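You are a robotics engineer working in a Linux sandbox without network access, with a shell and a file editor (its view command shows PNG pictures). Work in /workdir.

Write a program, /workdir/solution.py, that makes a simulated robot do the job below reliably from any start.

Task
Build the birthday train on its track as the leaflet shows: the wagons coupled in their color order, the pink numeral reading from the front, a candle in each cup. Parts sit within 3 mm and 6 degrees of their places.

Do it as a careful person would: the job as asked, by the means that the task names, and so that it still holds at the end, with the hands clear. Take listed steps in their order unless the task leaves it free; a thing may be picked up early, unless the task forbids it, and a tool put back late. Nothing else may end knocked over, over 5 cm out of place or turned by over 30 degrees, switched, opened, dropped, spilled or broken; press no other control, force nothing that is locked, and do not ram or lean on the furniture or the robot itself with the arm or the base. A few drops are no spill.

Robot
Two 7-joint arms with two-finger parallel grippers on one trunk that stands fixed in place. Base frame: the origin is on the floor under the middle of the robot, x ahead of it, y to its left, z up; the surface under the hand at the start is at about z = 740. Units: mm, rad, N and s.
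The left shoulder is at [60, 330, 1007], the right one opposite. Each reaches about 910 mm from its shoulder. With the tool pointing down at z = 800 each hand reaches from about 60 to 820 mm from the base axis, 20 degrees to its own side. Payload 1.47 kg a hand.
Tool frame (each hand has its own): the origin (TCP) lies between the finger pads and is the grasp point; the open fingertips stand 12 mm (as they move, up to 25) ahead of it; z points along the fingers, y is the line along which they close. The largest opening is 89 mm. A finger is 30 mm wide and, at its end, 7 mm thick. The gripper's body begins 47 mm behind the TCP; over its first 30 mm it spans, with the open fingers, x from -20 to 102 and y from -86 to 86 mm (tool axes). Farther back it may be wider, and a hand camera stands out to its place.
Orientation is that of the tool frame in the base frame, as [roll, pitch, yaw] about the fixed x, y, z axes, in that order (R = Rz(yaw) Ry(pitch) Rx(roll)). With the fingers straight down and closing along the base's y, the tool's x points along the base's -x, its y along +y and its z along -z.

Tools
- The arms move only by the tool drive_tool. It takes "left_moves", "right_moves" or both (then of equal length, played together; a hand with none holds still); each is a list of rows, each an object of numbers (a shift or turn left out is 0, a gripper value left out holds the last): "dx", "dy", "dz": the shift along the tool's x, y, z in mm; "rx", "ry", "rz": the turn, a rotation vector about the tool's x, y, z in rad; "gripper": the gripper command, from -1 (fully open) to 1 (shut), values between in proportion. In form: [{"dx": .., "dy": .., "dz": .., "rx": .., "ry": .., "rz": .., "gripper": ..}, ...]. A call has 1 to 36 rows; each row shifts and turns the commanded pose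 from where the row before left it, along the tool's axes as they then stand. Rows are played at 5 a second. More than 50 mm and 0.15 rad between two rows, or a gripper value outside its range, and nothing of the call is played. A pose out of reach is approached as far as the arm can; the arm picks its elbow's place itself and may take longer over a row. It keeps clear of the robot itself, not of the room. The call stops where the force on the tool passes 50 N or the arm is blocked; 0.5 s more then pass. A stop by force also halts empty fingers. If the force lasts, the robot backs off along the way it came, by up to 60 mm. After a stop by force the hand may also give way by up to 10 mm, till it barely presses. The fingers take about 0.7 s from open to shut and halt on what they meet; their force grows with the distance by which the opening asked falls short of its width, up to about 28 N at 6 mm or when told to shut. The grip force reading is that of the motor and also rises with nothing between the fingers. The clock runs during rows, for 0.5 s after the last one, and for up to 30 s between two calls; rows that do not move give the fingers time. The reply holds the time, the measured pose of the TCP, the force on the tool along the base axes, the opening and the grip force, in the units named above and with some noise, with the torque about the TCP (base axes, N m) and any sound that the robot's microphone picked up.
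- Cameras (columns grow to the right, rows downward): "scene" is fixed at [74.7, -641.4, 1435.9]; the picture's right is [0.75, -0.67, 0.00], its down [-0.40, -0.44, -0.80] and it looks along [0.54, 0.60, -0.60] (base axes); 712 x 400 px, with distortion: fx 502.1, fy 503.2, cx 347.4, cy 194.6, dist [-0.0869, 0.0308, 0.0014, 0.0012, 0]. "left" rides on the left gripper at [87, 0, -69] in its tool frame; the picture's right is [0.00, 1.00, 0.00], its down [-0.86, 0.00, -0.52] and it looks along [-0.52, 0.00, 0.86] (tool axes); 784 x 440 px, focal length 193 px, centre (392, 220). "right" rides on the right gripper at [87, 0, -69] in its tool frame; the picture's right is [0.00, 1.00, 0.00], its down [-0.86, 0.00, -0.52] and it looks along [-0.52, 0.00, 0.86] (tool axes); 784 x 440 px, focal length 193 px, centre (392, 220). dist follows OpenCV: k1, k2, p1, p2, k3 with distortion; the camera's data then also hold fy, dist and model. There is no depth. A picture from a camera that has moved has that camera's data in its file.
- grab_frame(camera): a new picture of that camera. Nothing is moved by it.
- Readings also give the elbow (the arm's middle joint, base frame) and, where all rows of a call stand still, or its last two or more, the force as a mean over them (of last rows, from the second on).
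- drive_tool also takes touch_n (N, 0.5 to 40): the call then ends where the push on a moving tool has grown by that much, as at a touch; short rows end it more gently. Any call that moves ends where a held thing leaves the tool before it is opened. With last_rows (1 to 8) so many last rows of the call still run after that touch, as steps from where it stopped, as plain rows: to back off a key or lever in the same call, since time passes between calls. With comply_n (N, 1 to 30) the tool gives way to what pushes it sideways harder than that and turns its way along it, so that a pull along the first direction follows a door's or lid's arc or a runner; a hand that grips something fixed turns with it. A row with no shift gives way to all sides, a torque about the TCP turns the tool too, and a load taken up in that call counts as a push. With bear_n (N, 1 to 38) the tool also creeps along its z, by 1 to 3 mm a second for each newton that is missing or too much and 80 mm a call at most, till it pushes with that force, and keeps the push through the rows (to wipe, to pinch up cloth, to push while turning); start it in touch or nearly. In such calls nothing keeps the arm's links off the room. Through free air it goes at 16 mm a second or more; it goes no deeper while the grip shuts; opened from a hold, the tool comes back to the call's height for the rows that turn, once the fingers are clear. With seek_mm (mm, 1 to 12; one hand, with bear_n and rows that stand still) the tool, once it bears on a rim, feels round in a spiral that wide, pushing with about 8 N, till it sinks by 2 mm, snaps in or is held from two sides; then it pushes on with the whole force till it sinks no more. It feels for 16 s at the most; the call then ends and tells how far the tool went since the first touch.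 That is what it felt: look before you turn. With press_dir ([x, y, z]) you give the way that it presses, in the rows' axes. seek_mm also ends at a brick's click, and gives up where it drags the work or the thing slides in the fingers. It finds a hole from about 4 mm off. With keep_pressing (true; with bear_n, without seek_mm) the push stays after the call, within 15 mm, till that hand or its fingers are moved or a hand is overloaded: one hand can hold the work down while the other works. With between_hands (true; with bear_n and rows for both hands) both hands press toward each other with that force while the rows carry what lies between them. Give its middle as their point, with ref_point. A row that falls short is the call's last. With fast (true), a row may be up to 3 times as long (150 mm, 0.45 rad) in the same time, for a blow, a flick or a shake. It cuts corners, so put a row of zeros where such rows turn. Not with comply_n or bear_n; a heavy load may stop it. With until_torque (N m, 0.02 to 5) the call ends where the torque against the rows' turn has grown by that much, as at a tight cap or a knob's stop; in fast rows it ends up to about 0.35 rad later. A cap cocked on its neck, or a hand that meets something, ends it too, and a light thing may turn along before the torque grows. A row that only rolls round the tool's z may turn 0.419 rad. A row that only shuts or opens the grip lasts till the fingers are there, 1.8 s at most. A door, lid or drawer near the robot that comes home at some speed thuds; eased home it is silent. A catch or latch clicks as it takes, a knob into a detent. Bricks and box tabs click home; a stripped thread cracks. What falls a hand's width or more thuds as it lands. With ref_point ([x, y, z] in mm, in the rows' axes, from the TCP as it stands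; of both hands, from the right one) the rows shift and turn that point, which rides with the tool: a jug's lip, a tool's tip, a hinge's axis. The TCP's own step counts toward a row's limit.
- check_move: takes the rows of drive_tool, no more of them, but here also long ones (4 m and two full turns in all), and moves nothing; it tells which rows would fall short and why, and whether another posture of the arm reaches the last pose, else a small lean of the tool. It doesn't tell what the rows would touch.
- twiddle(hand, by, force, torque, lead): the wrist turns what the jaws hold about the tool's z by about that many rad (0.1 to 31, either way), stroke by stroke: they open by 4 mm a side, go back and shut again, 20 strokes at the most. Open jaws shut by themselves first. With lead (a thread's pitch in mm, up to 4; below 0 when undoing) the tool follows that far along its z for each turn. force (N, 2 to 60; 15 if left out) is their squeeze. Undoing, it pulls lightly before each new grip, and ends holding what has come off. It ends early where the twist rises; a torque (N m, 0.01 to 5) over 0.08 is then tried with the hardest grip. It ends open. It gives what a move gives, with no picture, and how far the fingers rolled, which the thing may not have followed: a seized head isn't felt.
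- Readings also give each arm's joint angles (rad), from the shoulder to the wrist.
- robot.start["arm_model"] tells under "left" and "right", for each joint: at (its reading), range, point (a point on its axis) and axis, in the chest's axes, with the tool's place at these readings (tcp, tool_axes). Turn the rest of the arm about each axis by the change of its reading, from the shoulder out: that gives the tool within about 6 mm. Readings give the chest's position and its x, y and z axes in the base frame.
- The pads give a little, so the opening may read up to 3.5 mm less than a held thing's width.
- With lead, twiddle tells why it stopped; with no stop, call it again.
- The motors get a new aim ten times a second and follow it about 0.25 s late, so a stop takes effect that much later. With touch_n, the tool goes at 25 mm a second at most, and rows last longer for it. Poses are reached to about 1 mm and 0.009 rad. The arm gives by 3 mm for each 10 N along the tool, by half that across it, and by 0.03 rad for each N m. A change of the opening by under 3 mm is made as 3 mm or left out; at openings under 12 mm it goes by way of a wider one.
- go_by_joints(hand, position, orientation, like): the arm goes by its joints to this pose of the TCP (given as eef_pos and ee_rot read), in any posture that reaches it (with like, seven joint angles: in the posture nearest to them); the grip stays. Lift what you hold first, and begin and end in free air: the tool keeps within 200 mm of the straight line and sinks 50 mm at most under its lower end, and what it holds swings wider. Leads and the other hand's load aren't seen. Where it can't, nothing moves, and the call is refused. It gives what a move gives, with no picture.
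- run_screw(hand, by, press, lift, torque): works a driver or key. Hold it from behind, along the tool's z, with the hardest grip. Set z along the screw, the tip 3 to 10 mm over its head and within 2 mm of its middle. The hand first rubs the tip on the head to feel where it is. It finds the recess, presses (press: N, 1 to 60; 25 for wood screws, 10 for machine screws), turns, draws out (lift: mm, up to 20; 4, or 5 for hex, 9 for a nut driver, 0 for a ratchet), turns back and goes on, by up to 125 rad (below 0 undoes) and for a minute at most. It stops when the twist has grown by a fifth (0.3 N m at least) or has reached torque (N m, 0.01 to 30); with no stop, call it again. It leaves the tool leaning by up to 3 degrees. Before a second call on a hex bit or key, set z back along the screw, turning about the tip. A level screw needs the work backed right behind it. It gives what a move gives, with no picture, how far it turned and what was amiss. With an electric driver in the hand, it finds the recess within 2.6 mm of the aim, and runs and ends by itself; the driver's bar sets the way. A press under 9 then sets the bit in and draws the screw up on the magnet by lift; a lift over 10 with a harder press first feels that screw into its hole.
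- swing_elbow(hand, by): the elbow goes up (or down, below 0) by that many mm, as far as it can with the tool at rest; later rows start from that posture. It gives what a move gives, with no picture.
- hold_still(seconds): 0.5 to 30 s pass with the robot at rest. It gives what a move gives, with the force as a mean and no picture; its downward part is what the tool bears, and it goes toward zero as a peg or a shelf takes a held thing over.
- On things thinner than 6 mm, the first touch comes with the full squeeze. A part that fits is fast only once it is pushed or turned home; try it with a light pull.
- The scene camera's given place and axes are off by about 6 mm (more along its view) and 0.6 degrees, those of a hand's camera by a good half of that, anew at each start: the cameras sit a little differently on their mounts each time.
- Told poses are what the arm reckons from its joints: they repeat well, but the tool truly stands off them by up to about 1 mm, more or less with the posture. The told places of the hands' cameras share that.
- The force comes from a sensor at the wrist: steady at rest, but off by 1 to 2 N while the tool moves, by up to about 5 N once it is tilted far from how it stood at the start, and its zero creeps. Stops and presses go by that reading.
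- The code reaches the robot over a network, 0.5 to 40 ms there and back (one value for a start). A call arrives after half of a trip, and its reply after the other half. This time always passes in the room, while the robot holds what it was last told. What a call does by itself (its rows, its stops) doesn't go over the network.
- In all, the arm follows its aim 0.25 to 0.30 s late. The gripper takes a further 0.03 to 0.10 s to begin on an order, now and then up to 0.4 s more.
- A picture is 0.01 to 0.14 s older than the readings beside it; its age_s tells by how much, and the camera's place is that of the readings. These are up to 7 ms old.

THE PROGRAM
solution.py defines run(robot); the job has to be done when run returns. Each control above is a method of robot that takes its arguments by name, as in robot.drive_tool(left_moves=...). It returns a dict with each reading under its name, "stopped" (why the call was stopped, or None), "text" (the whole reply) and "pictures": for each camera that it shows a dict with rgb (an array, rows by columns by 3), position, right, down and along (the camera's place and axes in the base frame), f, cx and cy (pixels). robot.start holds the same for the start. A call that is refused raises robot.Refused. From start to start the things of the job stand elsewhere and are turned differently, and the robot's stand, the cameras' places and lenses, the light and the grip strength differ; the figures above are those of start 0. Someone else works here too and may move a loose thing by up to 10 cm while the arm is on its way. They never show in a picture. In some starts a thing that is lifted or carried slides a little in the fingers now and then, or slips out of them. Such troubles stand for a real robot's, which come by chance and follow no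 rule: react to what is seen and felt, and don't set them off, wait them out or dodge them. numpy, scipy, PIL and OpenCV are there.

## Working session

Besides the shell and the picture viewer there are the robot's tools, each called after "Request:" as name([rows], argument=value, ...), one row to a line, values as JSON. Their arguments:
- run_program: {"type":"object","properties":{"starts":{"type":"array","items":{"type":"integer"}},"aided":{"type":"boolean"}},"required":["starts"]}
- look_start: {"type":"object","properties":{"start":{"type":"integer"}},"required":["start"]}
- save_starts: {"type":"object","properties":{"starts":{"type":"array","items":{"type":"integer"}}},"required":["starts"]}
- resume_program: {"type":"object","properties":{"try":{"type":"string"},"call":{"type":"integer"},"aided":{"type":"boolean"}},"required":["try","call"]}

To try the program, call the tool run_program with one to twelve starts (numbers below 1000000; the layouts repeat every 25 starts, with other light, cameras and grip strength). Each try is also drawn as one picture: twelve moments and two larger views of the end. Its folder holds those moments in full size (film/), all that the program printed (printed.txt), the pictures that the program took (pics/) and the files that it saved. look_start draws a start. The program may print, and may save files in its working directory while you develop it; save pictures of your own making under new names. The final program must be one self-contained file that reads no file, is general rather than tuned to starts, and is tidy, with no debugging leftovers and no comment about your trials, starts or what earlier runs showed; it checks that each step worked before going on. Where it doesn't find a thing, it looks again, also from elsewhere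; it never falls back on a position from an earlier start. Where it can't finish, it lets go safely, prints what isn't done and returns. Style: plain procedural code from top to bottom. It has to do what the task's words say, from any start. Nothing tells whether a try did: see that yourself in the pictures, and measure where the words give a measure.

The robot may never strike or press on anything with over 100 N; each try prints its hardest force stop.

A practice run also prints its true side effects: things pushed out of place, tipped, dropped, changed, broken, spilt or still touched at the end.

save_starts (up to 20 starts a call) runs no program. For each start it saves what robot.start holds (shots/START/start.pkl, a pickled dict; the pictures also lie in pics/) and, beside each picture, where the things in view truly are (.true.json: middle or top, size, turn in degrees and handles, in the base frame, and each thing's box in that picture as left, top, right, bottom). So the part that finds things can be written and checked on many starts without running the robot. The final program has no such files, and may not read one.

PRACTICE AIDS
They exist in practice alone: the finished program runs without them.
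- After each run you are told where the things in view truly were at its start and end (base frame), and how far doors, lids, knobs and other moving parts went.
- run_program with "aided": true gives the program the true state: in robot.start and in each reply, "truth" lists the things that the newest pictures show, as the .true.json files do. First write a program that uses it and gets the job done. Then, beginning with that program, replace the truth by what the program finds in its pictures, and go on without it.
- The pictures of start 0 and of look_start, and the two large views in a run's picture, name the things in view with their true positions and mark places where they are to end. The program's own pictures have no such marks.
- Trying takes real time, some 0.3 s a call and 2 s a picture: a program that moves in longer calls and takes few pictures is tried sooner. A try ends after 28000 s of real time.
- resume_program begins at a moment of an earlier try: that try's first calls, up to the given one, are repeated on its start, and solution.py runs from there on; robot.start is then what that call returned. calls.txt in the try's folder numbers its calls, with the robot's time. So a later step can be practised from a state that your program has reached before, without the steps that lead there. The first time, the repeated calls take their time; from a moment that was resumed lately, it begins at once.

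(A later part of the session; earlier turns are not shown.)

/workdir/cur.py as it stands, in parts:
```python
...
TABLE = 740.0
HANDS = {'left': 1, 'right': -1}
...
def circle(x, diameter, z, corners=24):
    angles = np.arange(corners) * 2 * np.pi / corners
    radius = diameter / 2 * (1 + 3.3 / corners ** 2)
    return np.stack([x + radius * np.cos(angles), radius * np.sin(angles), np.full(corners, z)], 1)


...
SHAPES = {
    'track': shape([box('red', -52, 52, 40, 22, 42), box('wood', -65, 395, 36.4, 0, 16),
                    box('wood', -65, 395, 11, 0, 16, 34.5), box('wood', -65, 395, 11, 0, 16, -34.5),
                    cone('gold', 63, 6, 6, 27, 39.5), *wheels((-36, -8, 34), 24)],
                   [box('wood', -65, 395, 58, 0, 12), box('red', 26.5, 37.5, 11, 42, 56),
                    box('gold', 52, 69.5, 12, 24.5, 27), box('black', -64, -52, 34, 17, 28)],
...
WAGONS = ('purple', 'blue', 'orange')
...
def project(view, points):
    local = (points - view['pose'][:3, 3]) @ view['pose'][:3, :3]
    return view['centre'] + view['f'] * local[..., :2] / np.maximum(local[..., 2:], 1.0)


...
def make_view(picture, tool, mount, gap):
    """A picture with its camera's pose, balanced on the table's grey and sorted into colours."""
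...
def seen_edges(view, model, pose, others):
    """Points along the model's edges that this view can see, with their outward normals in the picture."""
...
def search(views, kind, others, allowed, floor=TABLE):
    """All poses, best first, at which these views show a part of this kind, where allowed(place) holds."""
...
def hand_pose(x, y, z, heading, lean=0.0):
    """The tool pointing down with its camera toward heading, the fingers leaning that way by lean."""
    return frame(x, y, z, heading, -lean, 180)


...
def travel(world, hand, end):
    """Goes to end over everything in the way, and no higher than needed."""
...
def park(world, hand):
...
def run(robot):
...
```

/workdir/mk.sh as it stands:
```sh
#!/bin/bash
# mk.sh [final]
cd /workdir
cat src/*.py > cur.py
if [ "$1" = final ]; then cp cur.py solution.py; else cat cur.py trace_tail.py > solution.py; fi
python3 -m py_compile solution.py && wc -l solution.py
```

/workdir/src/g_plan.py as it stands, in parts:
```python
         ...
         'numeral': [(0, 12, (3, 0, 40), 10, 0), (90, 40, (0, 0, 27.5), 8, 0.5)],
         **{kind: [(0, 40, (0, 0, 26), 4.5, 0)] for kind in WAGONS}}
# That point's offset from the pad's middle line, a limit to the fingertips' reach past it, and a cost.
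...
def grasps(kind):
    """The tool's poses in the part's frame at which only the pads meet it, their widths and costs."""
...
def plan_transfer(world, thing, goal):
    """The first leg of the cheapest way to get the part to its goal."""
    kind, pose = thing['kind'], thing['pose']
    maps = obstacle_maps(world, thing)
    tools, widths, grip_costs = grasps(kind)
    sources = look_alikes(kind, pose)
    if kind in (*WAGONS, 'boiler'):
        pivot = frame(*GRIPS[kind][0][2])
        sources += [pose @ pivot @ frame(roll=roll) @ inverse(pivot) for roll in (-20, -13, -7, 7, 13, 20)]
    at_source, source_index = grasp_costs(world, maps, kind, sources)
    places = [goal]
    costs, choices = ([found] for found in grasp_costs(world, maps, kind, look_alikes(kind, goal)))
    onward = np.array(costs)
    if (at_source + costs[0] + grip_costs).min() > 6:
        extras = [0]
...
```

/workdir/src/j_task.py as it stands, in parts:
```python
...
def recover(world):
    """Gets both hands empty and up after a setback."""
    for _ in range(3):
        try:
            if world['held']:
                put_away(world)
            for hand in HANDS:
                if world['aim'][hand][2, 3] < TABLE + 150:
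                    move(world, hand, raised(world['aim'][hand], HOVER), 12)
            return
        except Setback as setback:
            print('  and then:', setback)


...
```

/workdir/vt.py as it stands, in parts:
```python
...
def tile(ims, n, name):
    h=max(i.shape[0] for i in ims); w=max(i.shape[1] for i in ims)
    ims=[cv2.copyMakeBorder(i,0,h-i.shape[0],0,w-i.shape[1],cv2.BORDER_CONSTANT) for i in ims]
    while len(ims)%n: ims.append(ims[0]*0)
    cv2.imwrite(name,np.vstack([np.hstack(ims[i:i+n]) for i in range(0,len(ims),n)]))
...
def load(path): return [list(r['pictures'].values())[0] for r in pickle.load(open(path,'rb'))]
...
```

```bash
cd /workdir && python3 - <<'EOF'
import re
p='src/g_plan.py'; s=open(p).read()
s=s.replace("""**{kind: [(0, 40, (0, 0, 26), 4.5, 0)] for kind in WAGONS}}""","""**dict.fromkeys(WAGONS, [(0, 40, (0, 0, 26), 4.5, 0), (90, 80, (0, 14, 24), 3, 2), (90, 80, (0, -14, 24), 3, 2)])}""")
s=s.replace("if kind in (*WAGONS, 'boiler'):","if kind == 'boiler':")
open(p,'w').write(s)
EOF
./mk.sh; ls -la --time-style=full-iso runs/012_start*/calls.txt runs/012_start*/log.pkl | awk '{print $7,$9}'; OMP_NUM_THREADS=1 python3 - <<'EOF'
from dev import *
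t,w,c=grasps('blue'); print(len(t), (w==80).sum())
for T,ww,cc in zip(t,w,c):
    if ww==80 and T[2,2]<-0.4 and cc<2.6: print(np.round(T[:3,3],1), np.round(T[:3,2],2), cc)
EOF
```

```text
1531 solution.py
00:00:00.000000000 runs/012_start0/calls.txt
04:53:43.757149142 runs/012_start0/log.pkl
00:00:00.000000000 runs/012_start11/calls.txt
04:54:05.925149952 runs/012_start11/log.pkl
00:00:00.000000000 runs/012_start13/calls.txt
04:54:00.925149770 runs/012_start13/log.pkl
00:00:00.000000000 runs/012_start15/calls.txt
04:53:40.497149023 runs/012_start15/log.pkl
00:00:00.000000000 runs/012_start16/calls.txt
04:53:14.305148066 runs/012_start16/log.pkl
00:00:00.000000000 runs/012_start19/calls.txt
04:54:04.845149913 runs/012_start19/log.pkl
00:00:00.000000000 runs/012_start2/calls.txt
04:53:41.929149075 runs/012_start2/log.pkl
00:00:00.000000000 runs/012_start22/calls.txt
04:53:42.381353428 runs/012_start22/log.pkl
00:00:00.000000000 runs/012_start23/calls.txt
04:53:09.889147904 runs/012_start23/log.pkl
00:00:00.000000000 runs/012_start5/calls.txt
04:53:09.925147906 runs/012_start5/log.pkl
00:00:00.000000000 runs/012_start8/calls.txt
04:53:11.733147972 runs/012_start8/log.pkl
00:00:00.000000000 runs/012_start9/calls.txt
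04:54:05.313149930 runs/012_start9/log.pkl
420 340
[-0.  23.  34.7] [ 0.   -0.17 -0.98] 2.5
[ 0.  23.  34.7] [-0.   -0.17 -0.98] 2.5
[-0.  24.7 33. ] [ 0.   -0.34 -0.94] 2.5
[ 0.  24.7 33. ] [-0.   -0.34 -0.94] 2.5
[-0.  21.  33.9] [ 0.   -0.57 -0.82] 2.0
[-0.  26.7 29.9] [ 0.   -0.57 -0.82] 2.5
[-0.  15.2 38. ] [ 0.   -0.57 -0.82] 2.5
[ 0.  21.  33.9] [-0.   -0.57 -0.82] 2.0
[ 0.  15.2 38. ] [-0.   -0.57 -0.82] 2.5
[ 0.  26.7 29.9] [-0.   -0.57 -0.82] 2.5
[-0.  22.6 32.6] [ 0.   -0.71 -0.71] 2.0
[-0.  27.5 27.6] [ 0.   -0.71 -0.71] 2.5
[-0.  17.6 37.5] [ 0.   -0.71 -0.71] 2.5
[ 0.  22.6 32.6] [-0.   -0.71 -0.71] 2.0
[ 0.  17.6 37.5] [-0.   -0.71 -0.71] 2.5
[ 0.  27.5 27.6] [-0.   -0.71 -0.71] 2.5
[-0.  23.9 31. ] [ 0.   -0.82 -0.57] 2.0
[-0.  28.  25.2] [ 0.   -0.82 -0.57] 2.5
[-0.  19.9 36.7] [ 0.   -0.82 -0.57] 2.5
[ 0.  23.9 31. ] [-0.   -0.82 -0.57] 2.0
[ 0.  19.9 36.7] [-0.   -0.82 -0.57] 2.5
[ 0.  28.  25.2] [-0.   -0.82 -0.57] 2.5
[ -0.  -23.9  31. ] [ 0.    0.82 -0.57] 2.0
[ -0.  -19.9  36.7] [ 0.    0.82 -0.57] 2.5
[ -0.  -28.   25.2] [ 0.    0.82 -0.57] 2.5
[  0.  -23.9  31. ] [-0.    0.82 -0.57] 2.0
[ -0.  -28.   25.2] [-0.    0.82 -0.57] 2.5
[  0.  -19.9  36.7] [-0.    0.82 -0.57] 2.5
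[ -0.  -22.6  32.6] [ 0.    0.71 -0.71] 2.0
[ -0.  -17.6  37.5] [ 0.    0.71 -0.71] 2.5
[ -0.  -27.5  27.6] [ 0.    0.71 -0.71] 2.5
[  0.  -22.6  32.6] [-0.    0.71 -0.71] 2.0
[ -0.  -27.5  27.6] [-0.    0.71 -0.71] 2.5
[  0.  -17.6  37.5] [-0.    0.71 -0.71] 2.5
[ -0.  -21.   33.9] [ 0.    0.57 -0.82] 2.0
[ -0.  -15.2  38. ] [ 0.    0.57 -0.82] 2.5
[ -0.  -26.7  29.9] [ 0.    0.57 -0.82] 2.5
[  0.  -21.   33.9] [-0.    0.57 -0.82] 2.0
[ -0.  -26.7  29.9] [-0.    0.57 -0.82] 2.5
[  0.  -15.2  38. ] [-0.    0.57 -0.82] 2.5
[ -0.  -24.7  33. ] [ 0.    0.34 -0.94] 2.5
[ -0.  -24.7  33. ] [-0.    0.34 -0.94] 2.5
[ -0.  -23.   34.7] [ 0.    0.17 -0.98] 2.5
[  0.  -23.   34.7] [-0.    0.17 -0.98] 2.5
```

```bash
cd /workdir && python3 - <<'EOF'
p='src/j_task.py'; s=open(p).read()
s=s.replace("""    for hand in HANDS:
        park(world, hand)
    undone""","""    park(world, 'left')
    travel(world, 'right', hand_pose(330, -100, TABLE + 320, 0))
    undone""")
open(p,'w').write(s)
EOF
./mk.sh
```

```text
1531 solution.py
```

Request:
run_program(starts=[0,1,2,3,5,6,8,9], aided=true)

```text
start 0: the program ran to its end; ended at 506 s after 319 calls; force stops 0; side effects: none; picture: runs/015_start0/film.png
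truly, at the start (base frame, mm): train track middle [528.0, 102.0, 768.0], turned -90.0 degrees; engine boiler middle [616.0, 468.0, 767.0], turned -146.0 degrees; smoke stack middle [481.0, 456.0, 755.0], turned -81.0 degrees; engine cab middle [387.0, 248.0, 763.0], turned -161.0 degrees; purple wagon middle [669.0, 193.0, 755.0], turned 96.0 degrees; blue wagon middle [751.0, 406.0, 755.0], turned -85.0 degrees; orange wagon middle [755.0, 257.0, 755.0], turned -88.0 degrees; number four middle [612.0, -371.0, 772.0], turned 24.0 degrees; candle cup middle [732.0, -25.0, 750.0], turned -101.0 degrees; birthday candle middle [753.0, -105.0, 781.0], turned -110.0 degrees; candle cup middle [671.0, -6.0, 750.0], turned -74.0 degrees; birthday candle middle [737.0, -153.0, 781.0], turned -110.0 degrees; candle cup middle [609.0, -206.0, 750.0], turned -95.0 degrees; birthday candle middle [720.0, -200.0, 781.0], turned -110.0 degrees; candle cup middle [547.0, -270.0, 750.0], turned -71.0 degrees; birthday candle middle [703.0, -247.0, 781.0], turned -110.0 degrees
truly, at the end (base frame, mm): train track middle [528.0, 102.0, 768.0], turned -90.0 degrees; engine boiler middle [528.0, 288.0, 801.0], turned -90.0 degrees; engine cab middle [528.0, 234.0, 805.0], turned 90.0 degrees; purple wagon middle [528.0, 152.0, 767.0], turned -90.0 degrees; blue wagon middle [529.0, 51.0, 767.0], turned -90.0 degrees; orange wagon middle [529.0, -50.0, 767.0], turned -90.0 degrees; number four middle [529.0, 152.0, 806.0], turned -90.0 degrees; candle cup middle [530.0, 28.0, 784.0], turned -39.0 degrees; birthday candle middle [530.0, 73.0, 814.0], turned -29.0 degrees; candle cup middle [530.0, 73.0, 784.0], turned 114.0 degrees; birthday candle middle [530.0, 28.0, 814.0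], turned 15.0 degrees; candle cup middle [529.0, -29.0, 784.0], turned -125.0 degrees; birthday candle middle [529.0, -29.0, 814.0], turned 150.0 degrees; candle cup middle [529.0, -74.0, 784.0], turned 78.0 degrees; birthday candle middle [528.0, -74.0, 814.0], turned -165.0 degrees
boiler: in place
cab: in place
smoke stack: in place
purple wagon: in place
blue wagon: in place
orange wagon: in place
numeral: in place
cup 1: in place
cup 2: in place
cup 3: in place
cup 4: in place
candle 1: in place
candle 2: in place
candle 3: in place
candle 4: in place
The train is built.
clock 506 real 723

start 1: the program ran to its end; ended at 119 s after 42 calls; force stops 0; side effects: none; picture: runs/015_start1/film.png
truly, at the start (base frame, mm): train track middle [504.0, -24.0, 768.0], turned -95.0 degrees; engine boiler middle [637.0, 501.0, 767.0], turned 90.0 degrees; smoke stack middle [412.0, 180.0, 755.0], turned 172.0 degrees; engine cab middle [609.0, 383.0, 763.0], turned 104.0 degrees; purple wagon middle [628.0, 188.0, 755.0], turned 71.0 degrees; blue wagon middle [714.0, 330.0, 755.0], turned -96.0 degrees; orange wagon middle [747.0, 161.0, 755.0], turned -88.0 degrees; number four middle [541.0, -374.0, 772.0], turned 15.0 degrees; candle cup middle [636.0, -124.0, 750.0], turned 106.0 degrees; birthday candle middle [751.0, -74.0, 781.0], turned -101.0 degrees; candle cup middle [591.0, -239.0, 750.0], turned 86.0 degrees; birthday candle middle [742.0, -123.0, 781.0], turned -101.0 degrees; candle cup middle [641.0, -254.0, 750.0], turned 113.0 degrees; birthday candle middle [732.0, -172.0, 781.0], turned -101.0 degrees; candle cup middle [706.0, -287.0, 750.0], turned -53.0 degrees; birthday candle middle [723.0, -221.0, 781.0],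 turned -101.0 degrees
truly, at the end (base frame, mm): train track middle [504.0, -24.0, 768.0], turned -95.0 degrees; engine boiler middle [586.0, 288.0, 756.0], turned -128.0 degrees; smoke stack middle [412.0, 180.0, 755.0], turned 172.0 degrees; engine cab middle [609.0, 383.0, 763.0], turned 104.0 degrees; purple wagon middle [628.0, 188.0, 755.0], turned 71.0 degrees; blue wagon middle [714.0, 330.0, 755.0], turned -96.0 degrees; orange wagon middle [747.0, 161.0, 755.0], turned -88.0 degrees; number four middle [541.0, -374.0, 772.0], turned 15.0 degrees; candle cup middle [636.0, -124.0, 750.0], turned 106.0 degrees; birthday candle middle [751.0, -74.0, 781.0], turned -101.0 degrees; birthday candle middle [742.0, -123.0, 781.0], turned -101.0 degrees; candle cup middle [641.0, -254.0, 750.0], turned 113.0 degrees; birthday candle middle [732.0, -172.0, 781.0], turned -101.0 degrees; candle cup middle [706.0, -287.0, 750.0], turned -53.0 degrees; birthday candle middle [723.0, -221.0, 781.0], turned -101.0 degrees
boiler: it slipped out of the fingers
boiler: no grasp gets it there
boiler: no grasp gets it there
boiler: no grasp gets it there
boiler: no grasp gets it there
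boiler: no grasp gets it there
boiler: no grasp gets it there
boiler: no grasp gets it there
boiler: no grasp gets it there
boiler: no grasp gets it there
Not done: boiler, cab, smoke stack, purple wagon, blue wagon, orange wagon, numeral, cup 1, cup 2, cup 3, cup 4, candle 1, candle 2, candle 3, candle 4
clock 119 real 214

start 2: the program ran to its end; ended at 480 s after 312 calls; force stops 0; side effects: none; picture: runs/015_start2/film.png
truly, at the start (base frame, mm): train track middle [485.0, 108.0, 768.0], turned -92.0 degrees; engine boiler middle [584.0, 419.0, 767.0], turned -93.0 degrees; smoke stack middle [642.0, 533.0, 755.0], turned 38.0 degrees; engine cab middle [359.0, 302.0, 763.0], turned 159.0 degrees; purple wagon middle [640.0, 290.0, 755.0], turned -87.0 degrees; blue wagon middle [712.0, 445.0, 755.0], turned -86.0 degrees; orange wagon middle [731.0, 248.0, 755.0], turned -88.0 degrees; number four middle [643.0, 190.0, 772.0], turned -108.0 degrees; candle cup middle [615.0, -19.0, 750.0], turned -124.0 degrees; birthday candle middle [682.0, -78.0, 781.0], turned -89.0 degrees; candle cup middle [571.0, -153.0, 750.0], turned -151.0 degrees; birthday candle middle [683.0, -128.0, 781.0], turned -89.0 degrees; candle cup middle [563.0, -239.0, 750.0], turned 87.0 degrees; birthday candle middle [684.0, -178.0, 781.0], turned -89.0 degrees; candle cup middle [600.0, -309.0, 750.0], turned -75.0 degrees; birthday candle middle [685.0, -228.0, 781.0], turned -89.0 degrees
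truly, at the end (base frame, mm): train track middle [485.0, 108.0, 768.0], turned -92.0 degrees; engine boiler middle [492.0, 294.0, 801.0], turned -92.0 degrees; smoke stack middle [493.0, 307.0, 832.0], turned 34.0 degrees; engine cab middle [490.0, 240.0, 805.0], turned 177.0 degrees; purple wagon middle [488.0, 158.0, 767.0], turned -92.0 degrees; blue wagon middle [484.0, 57.0, 767.0], turned -92.0 degrees; orange wagon middle [480.0, -44.0, 767.0], turned -92.0 degrees; number four middle [487.0, 157.0, 806.0], turned -92.0 degrees; candle cup middle [485.0, 77.0, 784.0], turned 67.0 degrees; birthday candle middle [485.0, 77.0, 814.0], turned -79.0 degrees; candle cup middle [483.0, 33.0, 784.0], turned 10.0 degrees; birthday candle middle [483.0, 34.0, 814.0], turned -63.0 degrees; candle cup middle [481.0, -24.0, 784.0], turned 11.0 degrees; birthday candle middle [481.0, -24.0, 814.0], turned -61.0 degrees; candle cup middle [479.0, -68.0, 784.0], turned -108.0 degrees; birthday candle middle [479.0, -68.0, 814.0], turned 103.0 degrees
boiler: in place
cab: in place
smoke stack: it was moved
smoke stack: in place
purple wagon: in place
blue wagon: in place
orange wagon: in place
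numeral: in place
cup 1: in place
cup 2: in place
cup 3: in place
cup 4: in place
candle 1: in place
candle 2: in place
candle 3: in place
candle 4: in place
The train is built.
clock 480 real 695

start 3: the program ran to its end; ended at 298 s after 169 calls; force stops 0; side effects: none; picture: runs/015_start3/film.png
truly, at the start (base frame, mm): train track middle [535.0, 0.0, 768.0], turned -90.0 degrees; engine boiler middle [421.0, -14.0, 767.0], turned -159.0 degrees; smoke stack middle [702.0, 394.0, 755.0], turned -114.0 degrees; engine cab middle [592.0, 479.0, 763.0], turned 26.0 degrees; purple wagon middle [639.0, 109.0, 755.0], turned -72.0 degrees; blue wagon middle [610.0, 360.0, 755.0], turned -66.0 degrees; orange wagon middle [744.0, 113.0, 755.0], turned -100.0 degrees; number four middle [377.0, -260.0, 772.0], turned -25.0 degrees; candle cup middle [651.0, -51.0, 750.0], turned -68.0 degrees; birthday candle middle [751.0, -129.0, 781.0], turned -100.0 degrees; candle cup middle [669.0, -193.0, 750.0], turned 69.0 degrees; birthday candle middle [742.0, -178.0, 781.0], turned -100.0 degrees; candle cup middle [644.0, -309.0, 750.0], turned -88.0 degrees; birthday candle middle [733.0, -228.0, 781.0], turned -100.0 degrees; candle cup middle [601.0, -305.0, 750.0], turned 166.0 degrees; birthday candle middle [724.0, -277.0, 781.0], turned -100.0 degrees
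truly, at the end (base frame, mm): train track middle [535.0, 0.0, 768.0], turned -90.0 degrees; engine boiler middle [535.0, 186.0, 801.0], turned -90.0 degrees; smoke stack middle [535.0, 198.0, 832.0], turned 112.0 degrees; engine cab middle [535.0, 132.0, 805.0], turned -90.0 degrees; purple wagon middle [535.0, 50.0, 767.0], turned -90.0 degrees; blue wagon middle [536.0, -51.0, 767.0], turned -90.0 degrees; orange wagon middle [535.0, -153.0, 767.0], turned -90.0 degrees; number four middle [535.0, 50.0, 806.0], turned -90.0 degrees; candle cup middle [651.0, -51.0, 750.0], turned -68.0 degrees; birthday candle middle [751.0, -129.0, 781.0], turned -100.0 degrees; candle cup middle [669.0, -193.0, 750.0], turned 69.0 degrees; birthday candle middle [742.0, -178.0, 781.0], turned -100.0 degrees; candle cup middle [644.0, -309.0, 750.0], turned -88.0 degrees; birthday candle middle [733.0, -228.0, 781.0], turned -100.0 degrees; candle cup middle [601.0, -305.0, 750.0], turned 166.0 degrees; birthday candle middle [724.0, -277.0, 781.0], turned -100.0 degrees
boiler: in place
cab: in place
smoke stack: in place
purple wagon: in place
blue wagon: in place
orange wagon: in place
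numeral: in place
cup 1: it lies otherwise than expected
cup 1: no grasp gets it there
cup 1: no grasp gets it there
cup 1: no grasp gets it there
cup 1: no grasp gets it there
cup 1: no grasp gets it there
cup 1: no grasp gets it there
cup 1: no grasp gets it there
cup 1: no grasp gets it there
cup 1: no grasp gets it there
Not done: cup 1, cup 2, cup 3, cup 4, candle 1, candle 2, candle 3, candle 4
clock 298 real 454

start 5: the program ran to its end; ended at 515 s after 329 calls; force stops 0; side effects: none; picture: runs/015_start5/film.png
truly, at the start (base frame, mm): train track middle [460.0, -76.0, 768.0], turned -178.0 degrees; engine boiler middle [725.0, 215.0, 767.0], turned 4.0 degrees; smoke stack middle [409.0, 56.0, 755.0], turned 88.0 degrees; engine cab middle [475.0, 206.0, 763.0], turned 10.0 degrees; purple wagon middle [652.0, 111.0, 755.0], turned -76.0 degrees; blue wagon middle [743.0, 318.0, 755.0], turned -146.0 degrees; orange wagon middle [745.0, 121.0, 755.0], turned -92.0 degrees; number four middle [433.0, -446.0, 772.0], turned -73.0 degrees; candle cup middle [505.0, -246.0, 750.0], turned -109.0 degrees; birthday candle middle [711.0, -165.0, 781.0], turned -86.0 degrees; candle cup middle [548.0, -323.0, 750.0], turned -59.0 degrees; birthday candle middle [714.0, -215.0, 781.0], turned -86.0 degrees; candle cup middle [608.0, -279.0, 750.0], turned -41.0 degrees; birthday candle middle [718.0, -265.0, 781.0], turned -86.0 degrees; candle cup middle [746.0, -406.0, 750.0], turned -115.0 degrees; birthday candle middle [721.0, -314.0, 781.0], turned -86.0 degrees
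truly, at the end (base frame, mm): train track middle [460.0, -76.0, 768.0], turned -178.0 degrees; engine boiler middle [646.0, -71.0, 801.0], turned -179.0 degrees; smoke stack middle [659.0, -71.0, 832.0], turned -61.0 degrees; engine cab middle [592.0, -72.0, 805.0], turned 91.0 degrees; purple wagon middle [512.0, -74.0, 767.0], turned -178.0 degrees; blue wagon middle [410.0, -77.0, 767.0], turned -179.0 degrees; orange wagon middle [308.0, -79.0, 767.0], turned -179.0 degrees; number four middle [511.0, -74.0, 806.0], turned -179.0 degrees; candle cup middle [431.0, -77.0, 784.0], turned 71.0 degrees; birthday candle middle [431.0, -77.0, 814.0], turned -164.0 degrees; candle cup middle [387.0, -77.0, 784.0], turned -97.0 degrees; birthday candle middle [387.0, -77.0, 814.0], turned -178.0 degrees; candle cup middle [329.0, -78.0, 784.0], turned 140.0 degrees; birthday candle middle [329.0, -78.0, 814.0], turned -180.0 degrees; candle cup middle [286.0, -80.0, 784.0], turned 115.0 degrees; birthday candle middle [286.0, -80.0, 814.0], turned -137.0 degrees
boiler: in place
cab: in place
smoke stack: in place
purple wagon: in place
blue wagon: in place
orange wagon: in place
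numeral: in place
cup 1: in place
cup 2: in place
cup 3: in place
cup 4: in place
candle 1: in place
candle 2: in place
candle 3: in place
candle 4: in place
The train is built.
clock 515 real 753

start 6: the program ran to its end; ended at 473 s after 313 calls; force stops 0; side effects: none; picture: runs/015_start6/film.png
truly, at the start (base frame, mm): train track middle [540.0, 2.0, 768.0], turned -91.0 degrees; engine boiler middle [512.0, 300.0, 767.0], turned -116.0 degrees; smoke stack middle [336.0, 222.0, 755.0], turned -44.0 degrees; engine cab middle [633.0, 21.0, 763.0], turned 43.0 degrees; purple wagon middle [655.0, 158.0, 755.0], turned -99.0 degrees; blue wagon middle [788.0, 347.0, 755.0], turned 47.0 degrees; orange wagon middle [741.0, 167.0, 755.0], turned -95.0 degrees; number four middle [376.0, -129.0, 772.0], turned 173.0 degrees; candle cup middle [662.0, -85.0, 750.0], turned -127.0 degrees; birthday candle middle [717.0, -203.0, 781.0], turned -86.0 degrees; candle cup middle [664.0, -228.0, 750.0], turned 54.0 degrees; birthday candle middle [721.0, -252.0, 781.0], turned -86.0 degrees; candle cup middle [550.0, -322.0, 750.0], turned -111.0 degrees; birthday candle middle [724.0, -302.0, 781.0], turned -86.0 degrees; candle cup middle [561.0, -402.0, 750.0], turned -52.0 degrees; birthday candle middle [728.0, -352.0, 781.0], turned -86.0 degrees
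truly, at the end (base frame, mm): train track middle [540.0, 2.0, 768.0], turned -91.0 degrees; engine boiler middle [543.0, 188.0, 801.0], turned -91.0 degrees; smoke stack middle [543.0, 201.0, 832.0], turned -120.0 degrees; engine cab middle [542.0, 134.0, 805.0], turned -1.0 degrees; purple wagon middle [541.0, 52.0, 767.0], turned -91.0 degrees; blue wagon middle [540.0, -49.0, 767.0], turned -91.0 degrees; orange wagon middle [538.0, -151.0, 767.0], turned -91.0 degrees; number four middle [541.0, 52.0, 806.0], turned -91.0 degrees; candle cup middle [540.0, -29.0, 784.0], turned -171.0 degrees; birthday candle middle [540.0, -29.0, 814.0], turned 149.0 degrees; candle cup middle [540.0, -72.0, 784.0], turned -68.0 degrees; birthday candle middle [540.0, -72.0, 814.0], turned 164.0 degrees; candle cup middle [538.0, -130.0, 784.0], turned -158.0 degrees; birthday candle middle [538.0, -131.0, 814.0], turned 164.0 degrees; candle cup middle [538.0, -174.0, 784.0], turned -157.0 degrees; birthday candle middle [538.0, -174.0, 814.0], turned 164.0 degrees
boiler: in place
cab: in place
smoke stack: in place
purple wagon: in place
blue wagon: in place
orange wagon: in place
numeral: in place
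cup 1: in place
cup 2: in place
cup 3: in place
cup 4: in place
candle 1: in place
candle 2: in place
candle 3: in place
candle 4: in place
The train is built.
clock 473 real 698

start 8: the program ran to its end; ended at 527 s after 332 calls; force stops 0; side effects: none; picture: runs/015_start8/film.png
truly, at the start (base frame, mm): train track middle [462.0, 115.0, 768.0], turned -89.0 degrees; engine boiler middle [529.0, 553.0, 767.0], turned -76.0 degrees; smoke stack middle [341.0, 367.0, 755.0], turned -114.0 degrees; engine cab middle [677.0, 269.0, 763.0], turned 176.0 degrees; purple wagon middle [577.0, 165.0, 755.0], turned -73.0 degrees; blue wagon middle [765.0, 521.0, 755.0], turned -73.0 degrees; orange wagon middle [745.0, 262.0, 755.0], turned -88.0 degrees; number four middle [863.0, -160.0, 772.0], turned -42.0 degrees; candle cup middle [694.0, -22.0, 750.0], turned -124.0 degrees; birthday candle middle [733.0, -88.0, 781.0], turned -90.0 degrees; candle cup middle [541.0, -196.0, 750.0], turned 18.0 degrees; birthday candle middle [734.0, -138.0, 781.0], turned -90.0 degrees; candle cup middle [551.0, -250.0, 750.0], turned -58.0 degrees; birthday candle middle [734.0, -188.0, 781.0], turned -90.0 degrees; candle cup middle [623.0, -284.0, 750.0], turned -7.0 degrees; birthday candle middle [734.0, -238.0, 781.0], turned -90.0 degrees
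truly, at the end (base frame, mm): train track middle [462.0, 115.0, 768.0], turned -89.0 degrees; engine boiler middle [460.0, 301.0, 801.0], turned -90.0 degrees; smoke stack middle [460.0, 314.0, 832.0], turned 68.0 degrees; engine cab middle [460.0, 248.0, 805.0], turned 1.0 degrees; purple wagon middle [463.0, 165.0, 767.0], turned -89.0 degrees; blue wagon middle [464.0, 62.0, 767.0], turned -89.0 degrees; orange wagon middle [466.0, -38.0, 767.0], turned -89.0 degrees; number four middle [463.0, 165.0, 806.0], turned -89.0 degrees; candle cup middle [464.0, 83.0, 784.0], turned 128.0 degrees; birthday candle middle [464.0, 83.0, 814.0], turned 32.0 degrees; candle cup middle [464.0, 39.0, 784.0], turned -88.0 degrees; birthday candle middle [464.0, 39.0, 814.0], turned 32.0 degrees; candle cup middle [466.0, -18.0, 784.0], turned 94.0 degrees; birthday candle middle [465.0, -18.0, 814.0], turned 31.0 degrees; candle cup middle [466.0, -62.0, 784.0], turned -6.0 degrees; birthday candle middle [466.0, -62.0, 814.0], turned -164.0 degrees
boiler: in place
cab: in place
smoke stack: in place
purple wagon: in place
blue wagon: it slipped out of the fingers
blue wagon: in place
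orange wagon: in place
numeral: in place
cup 1: in place
cup 2: in place
cup 3: in place
cup 4: in place
candle 1: in place
candle 2: in place
candle 3: in place
candle 4: in place
The train is built.
clock 527 real 736

start 9: the program ran to its end; ended at 459 s after 292 calls; force stops 0; side effects: none; picture: runs/015_start9/film.png
truly, at the start (base frame, mm): train track middle [539.0, -4.0, 768.0], turned -94.0 degrees; engine boiler middle [429.0, 178.0, 767.0], turned -113.0 degrees; smoke stack middle [411.0, 360.0, 755.0], turned -22.0 degrees; engine cab middle [791.0, 306.0, 763.0], turned -178.0 degrees; purple wagon middle [658.0, 200.0, 755.0], turned -89.0 degrees; blue wagon middle [670.0, 326.0, 755.0], turned -161.0 degrees; orange wagon middle [736.0, 171.0, 755.0], turned -97.0 degrees; number four middle [875.0, -350.0, 772.0], turned -64.0 degrees; candle cup middle [628.0, -60.0, 750.0], turned -117.0 degrees; birthday candle middle [748.0, -119.0, 781.0], turned -107.0 degrees; candle cup middle [630.0, -213.0, 750.0], turned 104.0 degrees; birthday candle middle [733.0, -167.0, 781.0], turned -107.0 degrees; candle cup middle [618.0, -272.0, 750.0], turned -30.0 degrees; birthday candle middle [719.0, -215.0, 781.0], turned -107.0 degrees; candle cup middle [633.0, -394.0, 750.0], turned 1.0 degrees; birthday candle middle [704.0, -263.0, 781.0], turned -107.0 degrees
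truly, at the end (base frame, mm): train track middle [539.0, -4.0, 768.0], turned -94.0 degrees; engine boiler middle [552.0, 182.0, 801.0], turned -94.0 degrees; smoke stack middle [552.0, 195.0, 832.0], turned -146.0 degrees; engine cab middle [548.0, 128.0, 805.0], turned -94.0 degrees; purple wagon middle [543.0, 46.0, 767.0], turned -94.0 degrees; blue wagon middle [536.0, -57.0, 767.0], turned -94.0 degrees; orange wagon middle [529.0, -158.0, 767.0], turned -93.0 degrees; number four middle [543.0, 45.0, 806.0], turned -94.0 degrees; candle cup middle [537.0, -36.0, 784.0], turned 64.0 degrees; birthday candle middle [538.0, -36.0, 814.0], turned -65.0 degrees; candle cup middle [535.0, -80.0, 784.0], turned -73.0 degrees; birthday candle middle [535.0, -80.0, 814.0], turned -64.0 degrees; candle cup middle [530.0, -137.0, 784.0], turned 176.0 degrees; birthday candle middle [530.0, -138.0, 814.0], turned 116.0 degrees; candle cup middle [528.0, -181.0, 784.0], turned -2.0 degrees; birthday candle middle [529.0, -181.0, 814.0], turned 147.0 degrees
boiler: in place
cab: in place
smoke stack: in place
purple wagon: in place
blue wagon: in place
orange wagon: in place
numeral: in place
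cup 1: in place
cup 2: in place
cup 3: in place
cup 4: in place
candle 1: in place
candle 2: in place
candle 3: in place
candle 4: in place
The train is built.
clock 459 real 672
```

```bash
cd /workdir; grep -v 'grab_frame' runs/015_start1/trace.txt | cut -c1-190 | sed -n '/work_on/,$p' | head -42; echo ......; grep -v 'grab_frame' runs/015_start3/trace.txt | cut -c1-190 | sed -n '/== cup 1/,$p' | head -14;  grep -A6 'search9 ' runs/015_start3/trace.txt | cut -c1-150; echo; grep -B8 -A22 'SETBACK' runs/015_start8/trace.txt | grep -v grab_frame | cut -c1-200
```

```text
   39.7 work_on ========== boiler
   39.7   plan_transfer boiler left final=True w32 take(637.9 503.8 781.2 | y-91.1 p-0.0 r-180.0) give(520.3 158.1 814.2 | y85.0 p0.0 r180.0) [0.1s]
   39.7    #23 check: every row is in reach
   39.7 pick_up 
   72.6    #24 left 22 rows  -> [637.1 504.1 825.9] gap 88.9 F [-0.2  0.4  0. ] 
   73.8    #25 left 1 rows -0.3063063063063063 -> [637.6 503.3 825.8] gap 58.1 F [-0.2  0.4 -0.1] 
   73.8   make_view v8 (637.6 503.3 825.8 | y-91.1 p0.1 r-179.9) [0.0s]
   73.8     search10 boiler v[8] [0.5s]
   73.8         0.70 (637.8 504.5 739.1 | y88.4 p0.0 r0.0) TRUE err(0.7 1.0 -1.4) yaw 90.0
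   75.3    #27 left 2 rows  -> [637.5 504.4 813.3] gap 58.1 F [-0.3  0.5  0.2] 
   77.6    #28 left 9 rows {'touch_n': 5} -> [637.5 504.  779.5] gap 58.1 F [-0.4  0.2  0. ] 
   77.6   lower False (33.0, 4, 5) [0.0s]
   77.6   make_view v9 (637.5 504.0 779.5 | y-91.6 p0.1 r180.0) [0.0s]
   77.6     fit11 boiler v[9] q0.62 (637.4 504.3 739.0 | y89.5 p0.0 r0.0) moved(-0.4 -0.2 -0.1) 1.1deg TRUE err(0.4 0.8 -1.5) yaw 90.0
   77.6     fit12 boiler v[8, 9] q0.64 (637.4 504.7 738.7 | y89.4 p0.0 r0.0) moved(0.0 0.4 -0.4) 0.0deg TRUE err(0.4 1.2 -1.8) yaw 90.0
   79.5    #30 left 1 rows 1.0 -> [637.6 504.3 779.5] gap 31.9 F [-0.3  0.3  0.1] 
   79.5 seat 
   84.6    #31 left 33 rows  -> [552.8 252.4 837.3] gap 0.0 F [-0.1  0.7  0. ] stopped in row 23 (left hand): the held thing left the tool; the commanded pose is now the measured one
   84.6 !!!!! SETBACK it slipped out of the fingers
   84.6 recover 
   86.2    #32 left 5 rows  -> [552.5 252.6 882.4] gap 0.0 F [-0.2  0.5  0. ] 
   86.2 work_on ========== boiler
   86.2 find_again 
   86.2 look_around 
   87.5    #33 left 1 rows -1.0 -> [552.6 252.6 882.5] gap 88.4 F [-0.3  0.4  0. ] 
   93.9    #34 left 29 rows  -> [552.6 252.7 900.2] gap 88.4 F [-0.1  0.8 -0.1] 
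   93.9   make_view v10 (552.6 252.7 900.2 | y-118.9 p-12.0 r-179.7) [0.0s]
   99.2    #36 left 23 rows  -> [552.4 252.2 900.1] gap 88.4 F [-0.3  0.6  0.1] 
   99.2   make_view v11 (552.4 252.2 900.1 | y-9.1 p-12.1 r179.8) [0.0s]
  104.4    #38 left 23 rows  -> [552.6 252.2 900.8] gap 88.4 F [0.2 0.6 0.1] 
  104.4   make_view v12 (552.6 252.2 900.8 | y100.9 p-11.9 r-179.9) [0.0s]
  104.4     search13 boiler v[10, 11, 12] [0.4s]
  104.4         0.77 (605.7 269.4 755.1 | y-128.3 p0.9 r87.3) TRUE err(0.4 -0.3 0.4) yaw -128.0
  104.4 !!!!! SETBACK no grasp gets it there
  104.4 recover 
  104.4 work_on ========== boiler
  104.4 !!!!! SETBACK no grasp gets it there
  104.4 recover 
  104.4 work_on ========== boiler
  104.4 !!!!! SETBACK no grasp gets it there
  104.4 recover 
  104.4 work_on ========== boiler
......
  264.9 work_on ========== cup 1
  264.9   plan_transfer cup right final=True w22 take(650.8 -51.4 775.4 | y59.4 p-0.0 r180.0) give(535.4 -29.7 809.7 | y-90.2 p0.0 r-180.0) [0.2s]
  270.4    #161 left 23 rows  -> [340.2 459.6 999.8] gap 21.2 F [-0.2 -0.2  0. ] 
  271.3    #162 joints left [-0.16 -0.6  -0.22  2.47 -0.13  1.26  0.13] 
  271.3    #163 check: every row is in reach
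  271.3 pick_up 
  276.6    #164 right 23 rows  -> [651.6 -51.4 821. ] gap 88.7 F [-0.1 -0.3  0. ] 
  277.8    #165 right 1 rows -0.08108108108108114 -> [651.3 -51.4 820.7] gap 48.5 F [-0.2 -0.3  0. ] 
  277.8   make_view v43 (651.3 -51.4 820.7 | y59.3 p0.0 r179.9) [0.0s]
  277.8     search97 cup v[43] [0.1s]
  277.8         0.71 (657.2 -46.2 748.2 | y-162.5 p87.2 r-33.2) TRUE err(-0.1 -2.9 -1.4) yaw -68.0
  277.8 !!!!! SETBACK it lies otherwise than expected
  277.8 recover 
  279.6    #167 right 5 rows  -> [651.3 -51.7 865.7] gap 48.5 F [-0.2  0.2 -0.6] 
   40.5     search9 cup v[0, 1, 2, 3, 4, 5, 6, 7] [6.2s]
   40.5         0.85 (668.5 -194.1 739.6 | y-0.8 p-0.0 r-0.0) TRUE err(-0.5 -1.1 -0.4) yaw 69.0
   40.5         0.80 (650.8 -51.4 739.5 | y-0.6 p-0.0 r0.0) TRUE err(-0.2 -0.4 -0.5) yaw -68.0
   40.5         0.79 (600.6 -305.5 739.7 | y-0.8 p-0.0 r0.0) TRUE err(-0.4 -0.5 -0.3) yaw 166.0
   40.5         0.78 (642.7 -310.5 739.8 | y-0.2 p-0.0 r0.0) TRUE err(-1.3 -1.5 -0.2) yaw -88.0
   40.5         0.58 (543.7 96.3 747.7 | y-3.3 p86.5 r-2.6) TRUE err(-97.3 147.2 -1.7) yaw -68.0
   40.5         0.54 (517.9 91.4 749.8 | y91.0 p82.9 r-2.8) TRUE err(-133.8 152.3 1.0) yaw -68.0

  204.6   lower False (33.0, 4, 5) [0.0s]
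  204.6   make_view v30 (743.1 513.4 773.8 | y16.8 p-9.9 r-179.9) [0.0s]
  204.6     fit61 blue v[30] q0.88 (765.3 519.7 739.0 | y-73.4 p-0.0 r-0.0) moved(-0.3 -0.0 -0.4) 0.0deg TRUE err(-0.0 -0.2 -1.0) yaw -73.0
  204.6     fit62 blue v[29, 30] q0.89 (765.4 519.7 739.1 | y-73.4 p-0.0 r-0.0) moved(0.1 -0.0 0.0) 0.0deg TRUE err(0.0 -0.2 -1.0) yaw -73.0
  206.3    #122 left 1 rows 1.0 -> [743.2 513.3 774.2] gap 80.0 F [0.  0.4 0. ] 
  206.3 seat 
  213.0    #123 left 36 rows  -> [512.2 168.3 829.1] gap 0.0 F [-0.1 -0.1 -0.2] stopped in row 30 (left hand): the held thing left the tool; the commanded pose is now the measured one
  213.0 !!!!! SETBACK it slipped out of the fingers
  213.0 recover 
  214.5    #124 left 5 rows  -> [512.4 168.1 873.9] gap 0.0 F [-0.2  0.1 -0.3] 
  214.5 work_on ========== blue wagon
  214.5 find_again 
  214.5 look_around 
  215.9    #125 left 1 rows -1.0 -> [512.4 168.1 873.9] gap 88.8 F [-0.3  0.1 -0.4] 
  221.7    #126 left 26 rows  -> [512.6 167.9 900.1] gap 88.8 F [ 0.3  0.3 -0.2] 
  221.7   make_view v31 (512.6 167.9 900.1 | y-129.5 p-11.9 r179.8) [0.0s]
  226.9    #128 left 23 rows  -> [512.1 167.4 900.6] gap 88.8 F [-0.3  0.1 -0.1] 
  226.9   make_view v32 (512.1 167.4 900.6 | y-19.7 p-12.0 r-179.9) [0.0s]
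  232.1    #130 left 23 rows  -> [511.9 168.3 900.4] gap 88.8 F [ 0.   0.  -0.2] 
  232.1   make_view v33 (511.9 168.3 900.4 | y90.4 p-11.7 r179.9) [0.0s]
  232.1     search63 blue v[31, 32, 33] [0.7s]
  232.1         0.90 (558.5 212.7 739.7 | y-88.2 p-0.0 r-0.0) TRUE err(0.5 -0.2 -0.4) yaw -88.0
  232.1   plan_transfer blue left final=True w40 take(558.5 212.7 784.7 | y-88.2 p-0.0 r180.0) give(463.3 62.9 796.0 | y-89.2 p0.0 r180.0) [0.0s]
  232.1    #132 check: every row is in reach
  232.1 pick_up 
  240.0    #133 left 33 rows  -> [558.8 212.8 829.8] gap 88.8 F [-0.3 -0.2 -0.3] 
  241.2    #134 left 1 rows -0.10360360360360366 -> [558.5 212.  829.8] gap 48.8 F [ 0.1 -0.1 -0.3] 
```

```bash
cd /workdir && cat > replay.py <<'EOF'
"""Offline access to a traced run."""
import pickle, glob
from dev import *
def load_view(run, i):
    d = pickle.load(open(f'/workdir/runs/{run}/view{i:03d}.pkl', 'rb'))
    v = make_view(dict(rgb=cv2.imdecode(d['png'], 1), f=d['f'], cx=d['cx'], cy=d['cy']), d['tool'], d['mount'], d['gap'])
    v['truth'] = d['truth']; v['id'] = i
    return v
def load_fits(run): return pickle.load(open(f'/workdir/runs/{run}/fits.pkl', 'rb'))
def others_of(rec): return [(SHAPES[k], p) for k, p in rec['others']]
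def P(p):
    e = Rotation.from_matrix(p[:3, :3]).as_euler('xyz', degrees=True)
    return '(%.1f %.1f %.1f | y%.1f p%.1f r%.1f)' % (*p[:3, 3], e[2], e[1], e[0])
def crop_at(v, X, half=40, size=300, items=(), gain=1.4):
    """crop round 3D point X (half width in mm), with outlines of items [(kind, pose)]"""
    c = project(v, np.array(X, float)); depth = (np.array(X) - v['pose'][:3, 3]) @ v['pose'][:3, 2]
    s = size / (2 * half * v['f'] / depth)
    M = np.array([[s, 0, size / 2 - s * c[0]], [0, s, size / 2 - s * c[1]]])
    im = cv2.warpAffine(np.clip(v['rgb'][:, :, ::-1] * gain, 0, 255).astype(np.uint8), M, (size, size), flags=cv2.INTER_CUBIC)
    for (k, p), col in zip(items, [(0, 255, 0), (0, 0, 255), (255, 255, 0)] * 9):
        pts = seen_edges(v, SHAPES[k], p, [])[0]
        for q in project(v, pts) @ M[:, :2].T + M[:, 2]: cv2.circle(im, tuple(np.rint(q).astype(int)), 0, col, 2)
    return im
EOF
OMP_NUM_THREADS=1 python3 - <<'EOF'
from replay import *
ims=[]
F=load_fits('015_start1'); r=[f for f in F if 'guess' not in f][-1]
for i in r['views']:
    v=load_view('015_start1',i); ims.append(crop_at(v,(586,288,756),55,300,[('boiler',r['result'][0][1])]))
F=load_fits('015_start3'); r=[f for f in F if 'guess' not in f][-1]
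v=load_view('015_start3',r['views'][0]); p=r['result'][0][1]
ims+= [crop_at(v,p[:3,3],35,300), crop_at(v,p[:3,3],35,300,[('cup',p)])]
m=np.dstack([v['colours'][c]*255 for c in ('black','wood','gold')]); v2=dict(v,rgb=m[:,:,::-1].astype(np.float32)); ims.append(crop_at(v2,p[:3,3],35,300))
tile(ims,3,'view/a.png')
EOF
```

```text
(no output)
```

View /workdir/view/a.png

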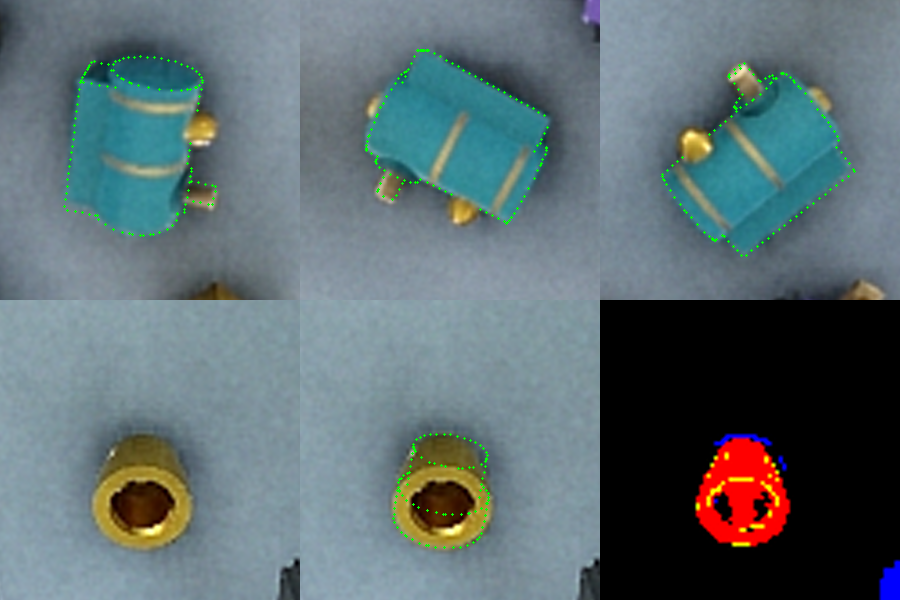

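```bash
cd /workdir && cat > stats.py <<'EOF'
import sys, glob, re, collections, numpy as np
runs = sorted(glob.glob(f'/workdir/runs/{sys.argv[1]}_start*'), key=lambda r: int(r.split('start')[-1]))
taps = collections.defaultdict(list); Q = collections.defaultdict(list)
for r in runs:
    txt = open(r + '/trace.txt').read(); line = []
    for blk in txt.split('work_on ========== ')[1:]:
        name = blk.split('\n')[0]; kind = name.replace('smoke ', '').split()[0]
        m = re.search(r'plan_transfer \w+ (\w+) final=(\w+) w([\d.]+) take\(.*?p(\S+) r(\S+)\) give\(.*?p(\S+) r(\S+)\)', blk)
        n = 0
        if ' seat' in blk:
            s = blk.split(' seat')[1]; n = len(re.findall(r"\{'touch_n': 3\}", s))
            if 'sits_right True' in s: taps[kind].append(n)
        tag = name.replace('smoke ', '').replace(' wagon', '').replace('andle ', 'n').replace('up ', 'p')[:4]
        if m: tag += m[1][0].upper() + ('' if m[2] == 'True' else '*') + (f'/{abs(float(m[4])):.0f}' if abs(float(m[4])) > 3 else '')
        sb = re.findall(r'SETBACK (.*)', blk)
        line.append(f"{tag}{n or ''}" + (f"[{sb[0][:22]}]" if sb else ''))
    for k, q in re.findall(r'fit\d+ (\w+) v\[.*?\] q([\d.]+)', txt): Q[k].append(float(q))
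    print(r.split('start')[-1] + ':', ' '.join(line))
print({k: (round(np.mean(v), 1), max(v)) for k, v in taps.items()})
if len(sys.argv) > 2:
    for k, v in Q.items(): print(k, len(v), np.round(np.percentile(v, [0, 2, 10, 50, 90]), 2))
EOF
python3 stats.py 015 q; grep -h 'sits_right' runs/015_*/trace.txt | awk '{print $3,$4,$5}' | tr -d '[]' | sort -k2 -n | tail -5;  grep -h 'sits_right' runs/015_*/trace.txt | awk '{print $3,$4,$5}' | tr -d '[]' | sort -k3 -n | tail -5; grep -h 'joints\|REFUSED' runs/015_*/trace.txt | awk '{print $3,$4,$5,$6,$7,$8}' | sort | uniq -c | sort -rn | tail -12; grep -h 'check:' runs/015_*/trace.txt | grep -v 'every row' | cut -c1-200
```

```text
0: boilL5 cabL1 stacL4 purpL1 blueL1 oranL1 numeR/103 cp1R1 cp2R/101 cp3R1 cp4R1 cn1R/101 cn2R/101 cn3R1 cn4R1
1: boilL[it slipped out of the ] boil[no grasp gets it there] boil[no grasp gets it there] boil[no grasp gets it there] boil[no grasp gets it there] boil[no grasp gets it there] boil[no grasp gets it there] boil[no grasp gets it there] boil[no grasp gets it there] boil[no grasp gets it there]
2: boilL4 cabL3 stacL[it was moved] stacL/221 purpL1 blueL1 oranL1 numeL1 cp1L1 cp2R1 cp3R1 cp4R1 cn1R1 cn2R1 cn3R1 cn4R1
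3: boilL2 cabL3 stacL1 purpL1 blueL1 oranL/201 numeL4 cp1R[it lies otherwise than] cp1[no grasp gets it there] cp1[no grasp gets it there] cp1[no grasp gets it there] cp1[no grasp gets it there] cp1[no grasp gets it there] cp1[no grasp gets it there] cp1[no grasp gets it there] cp1[no grasp gets it there] cp1[no grasp gets it there]
5: boilL4 cabL1 stacR9 purpL1 blueL1 oranL/101 numeR3 cp1R1 cp2R1 cp3R1 cp4R1 cn1R1 cn2R1 cn3R1 cn4R1
6: boilL9 cabL1 stacL1 purpL1 blueL/101 oranL1 numeL3 cp1R1 cp2R1 cp3R1 cp4R1 cn1R1 cn2R1 cn3R1 cn4R1
8: boilL7 cabL1 stacL/102 purpL1 blueL/10[it slipped out of the ] blueL1 oranL1 numeR/352 cp1R1 cp2R1 cp3R2 cp4R1 cn1R/101 cn2R/101 cn3R/101 cn4R1
9: boilL3 cabL/102 stacL1 purpL1 blueL1 oranL1 numeR/351 cp1R1 cp2R1 cp3R1 cp4R1 cn1R/101 cn2R/101 cn3R1 cn4R1
{'boiler': (np.float64(4.9), 9), 'cab': (np.float64(1.7), 3), 'stack': (np.float64(2.7), 9), 'purple': (np.float64(1.0), 1), 'blue': (np.float64(1.0), 1), 'orange': (np.float64(1.0), 1), 'numeral': (np.float64(2.4), 4), 'cup': (np.float64(1.0), 2), 'candle': (np.float64(1.0), 1)}
boiler 77 [0.61 0.63 0.69 0.76 0.82]
track 294 [0.55 0.64 0.7  0.82 0.94]
cab 49 [0.79 0.81 0.86 0.91 0.97]
stack 52 [0.01 0.79 0.89 0.96 0.99]
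purple 84 [0.78 0.81 0.86 0.9  0.95]
blue 137 [0.72 0.76 0.81 0.88 0.95]
orange 121 [0.78 0.8  0.84 0.9  0.97]
numeral 49 [0.79 0.84 0.85 0.92 0.98]
cup 240 [0.57 0.61 0.7  0.81 0.91]
rack 72 [0.73 0.77 0.83 0.92 1.  ]
candle 192 [0.59 0.67 0.8  0.98 1.  ]
True 1.6 1.2
True 1.7 0.3
True 1.7 0.5
True 1.8 0.6
True 1.9 0.9
True 0.3 1.3
True 1.5 1.3
True 0.5 1.4
True 0.6 1.4
True 0.6 2.2
      3 joints left [-0.17 -0.59 -0.22 2.47
      2 joints right [-0.17 -0.6 -0.22 2.47
      2 joints left [-0.19 -0.6 -0.2 2.47
      2 joints left [-0.17 -0.6 -0.21 2.47
      1 joints right [-0.18 -0.6 -0.22 2.47
      1 joints right [-0.18 -0.6 -0.21 2.48
      1 joints right [-0.18 -0.59 -0.21 2.47
      1 joints right [-0.18 -0.59 -0.2 2.47
      1 joints right [-0.16 -0.6 -0.23 2.47
      1 joints left [-0.19 -0.59 -0.2 2.47
      1 joints left [-0.16 -0.6 -0.22 2.47
      1 joints left [-0.15 -0.6 -0.23 2.47
```

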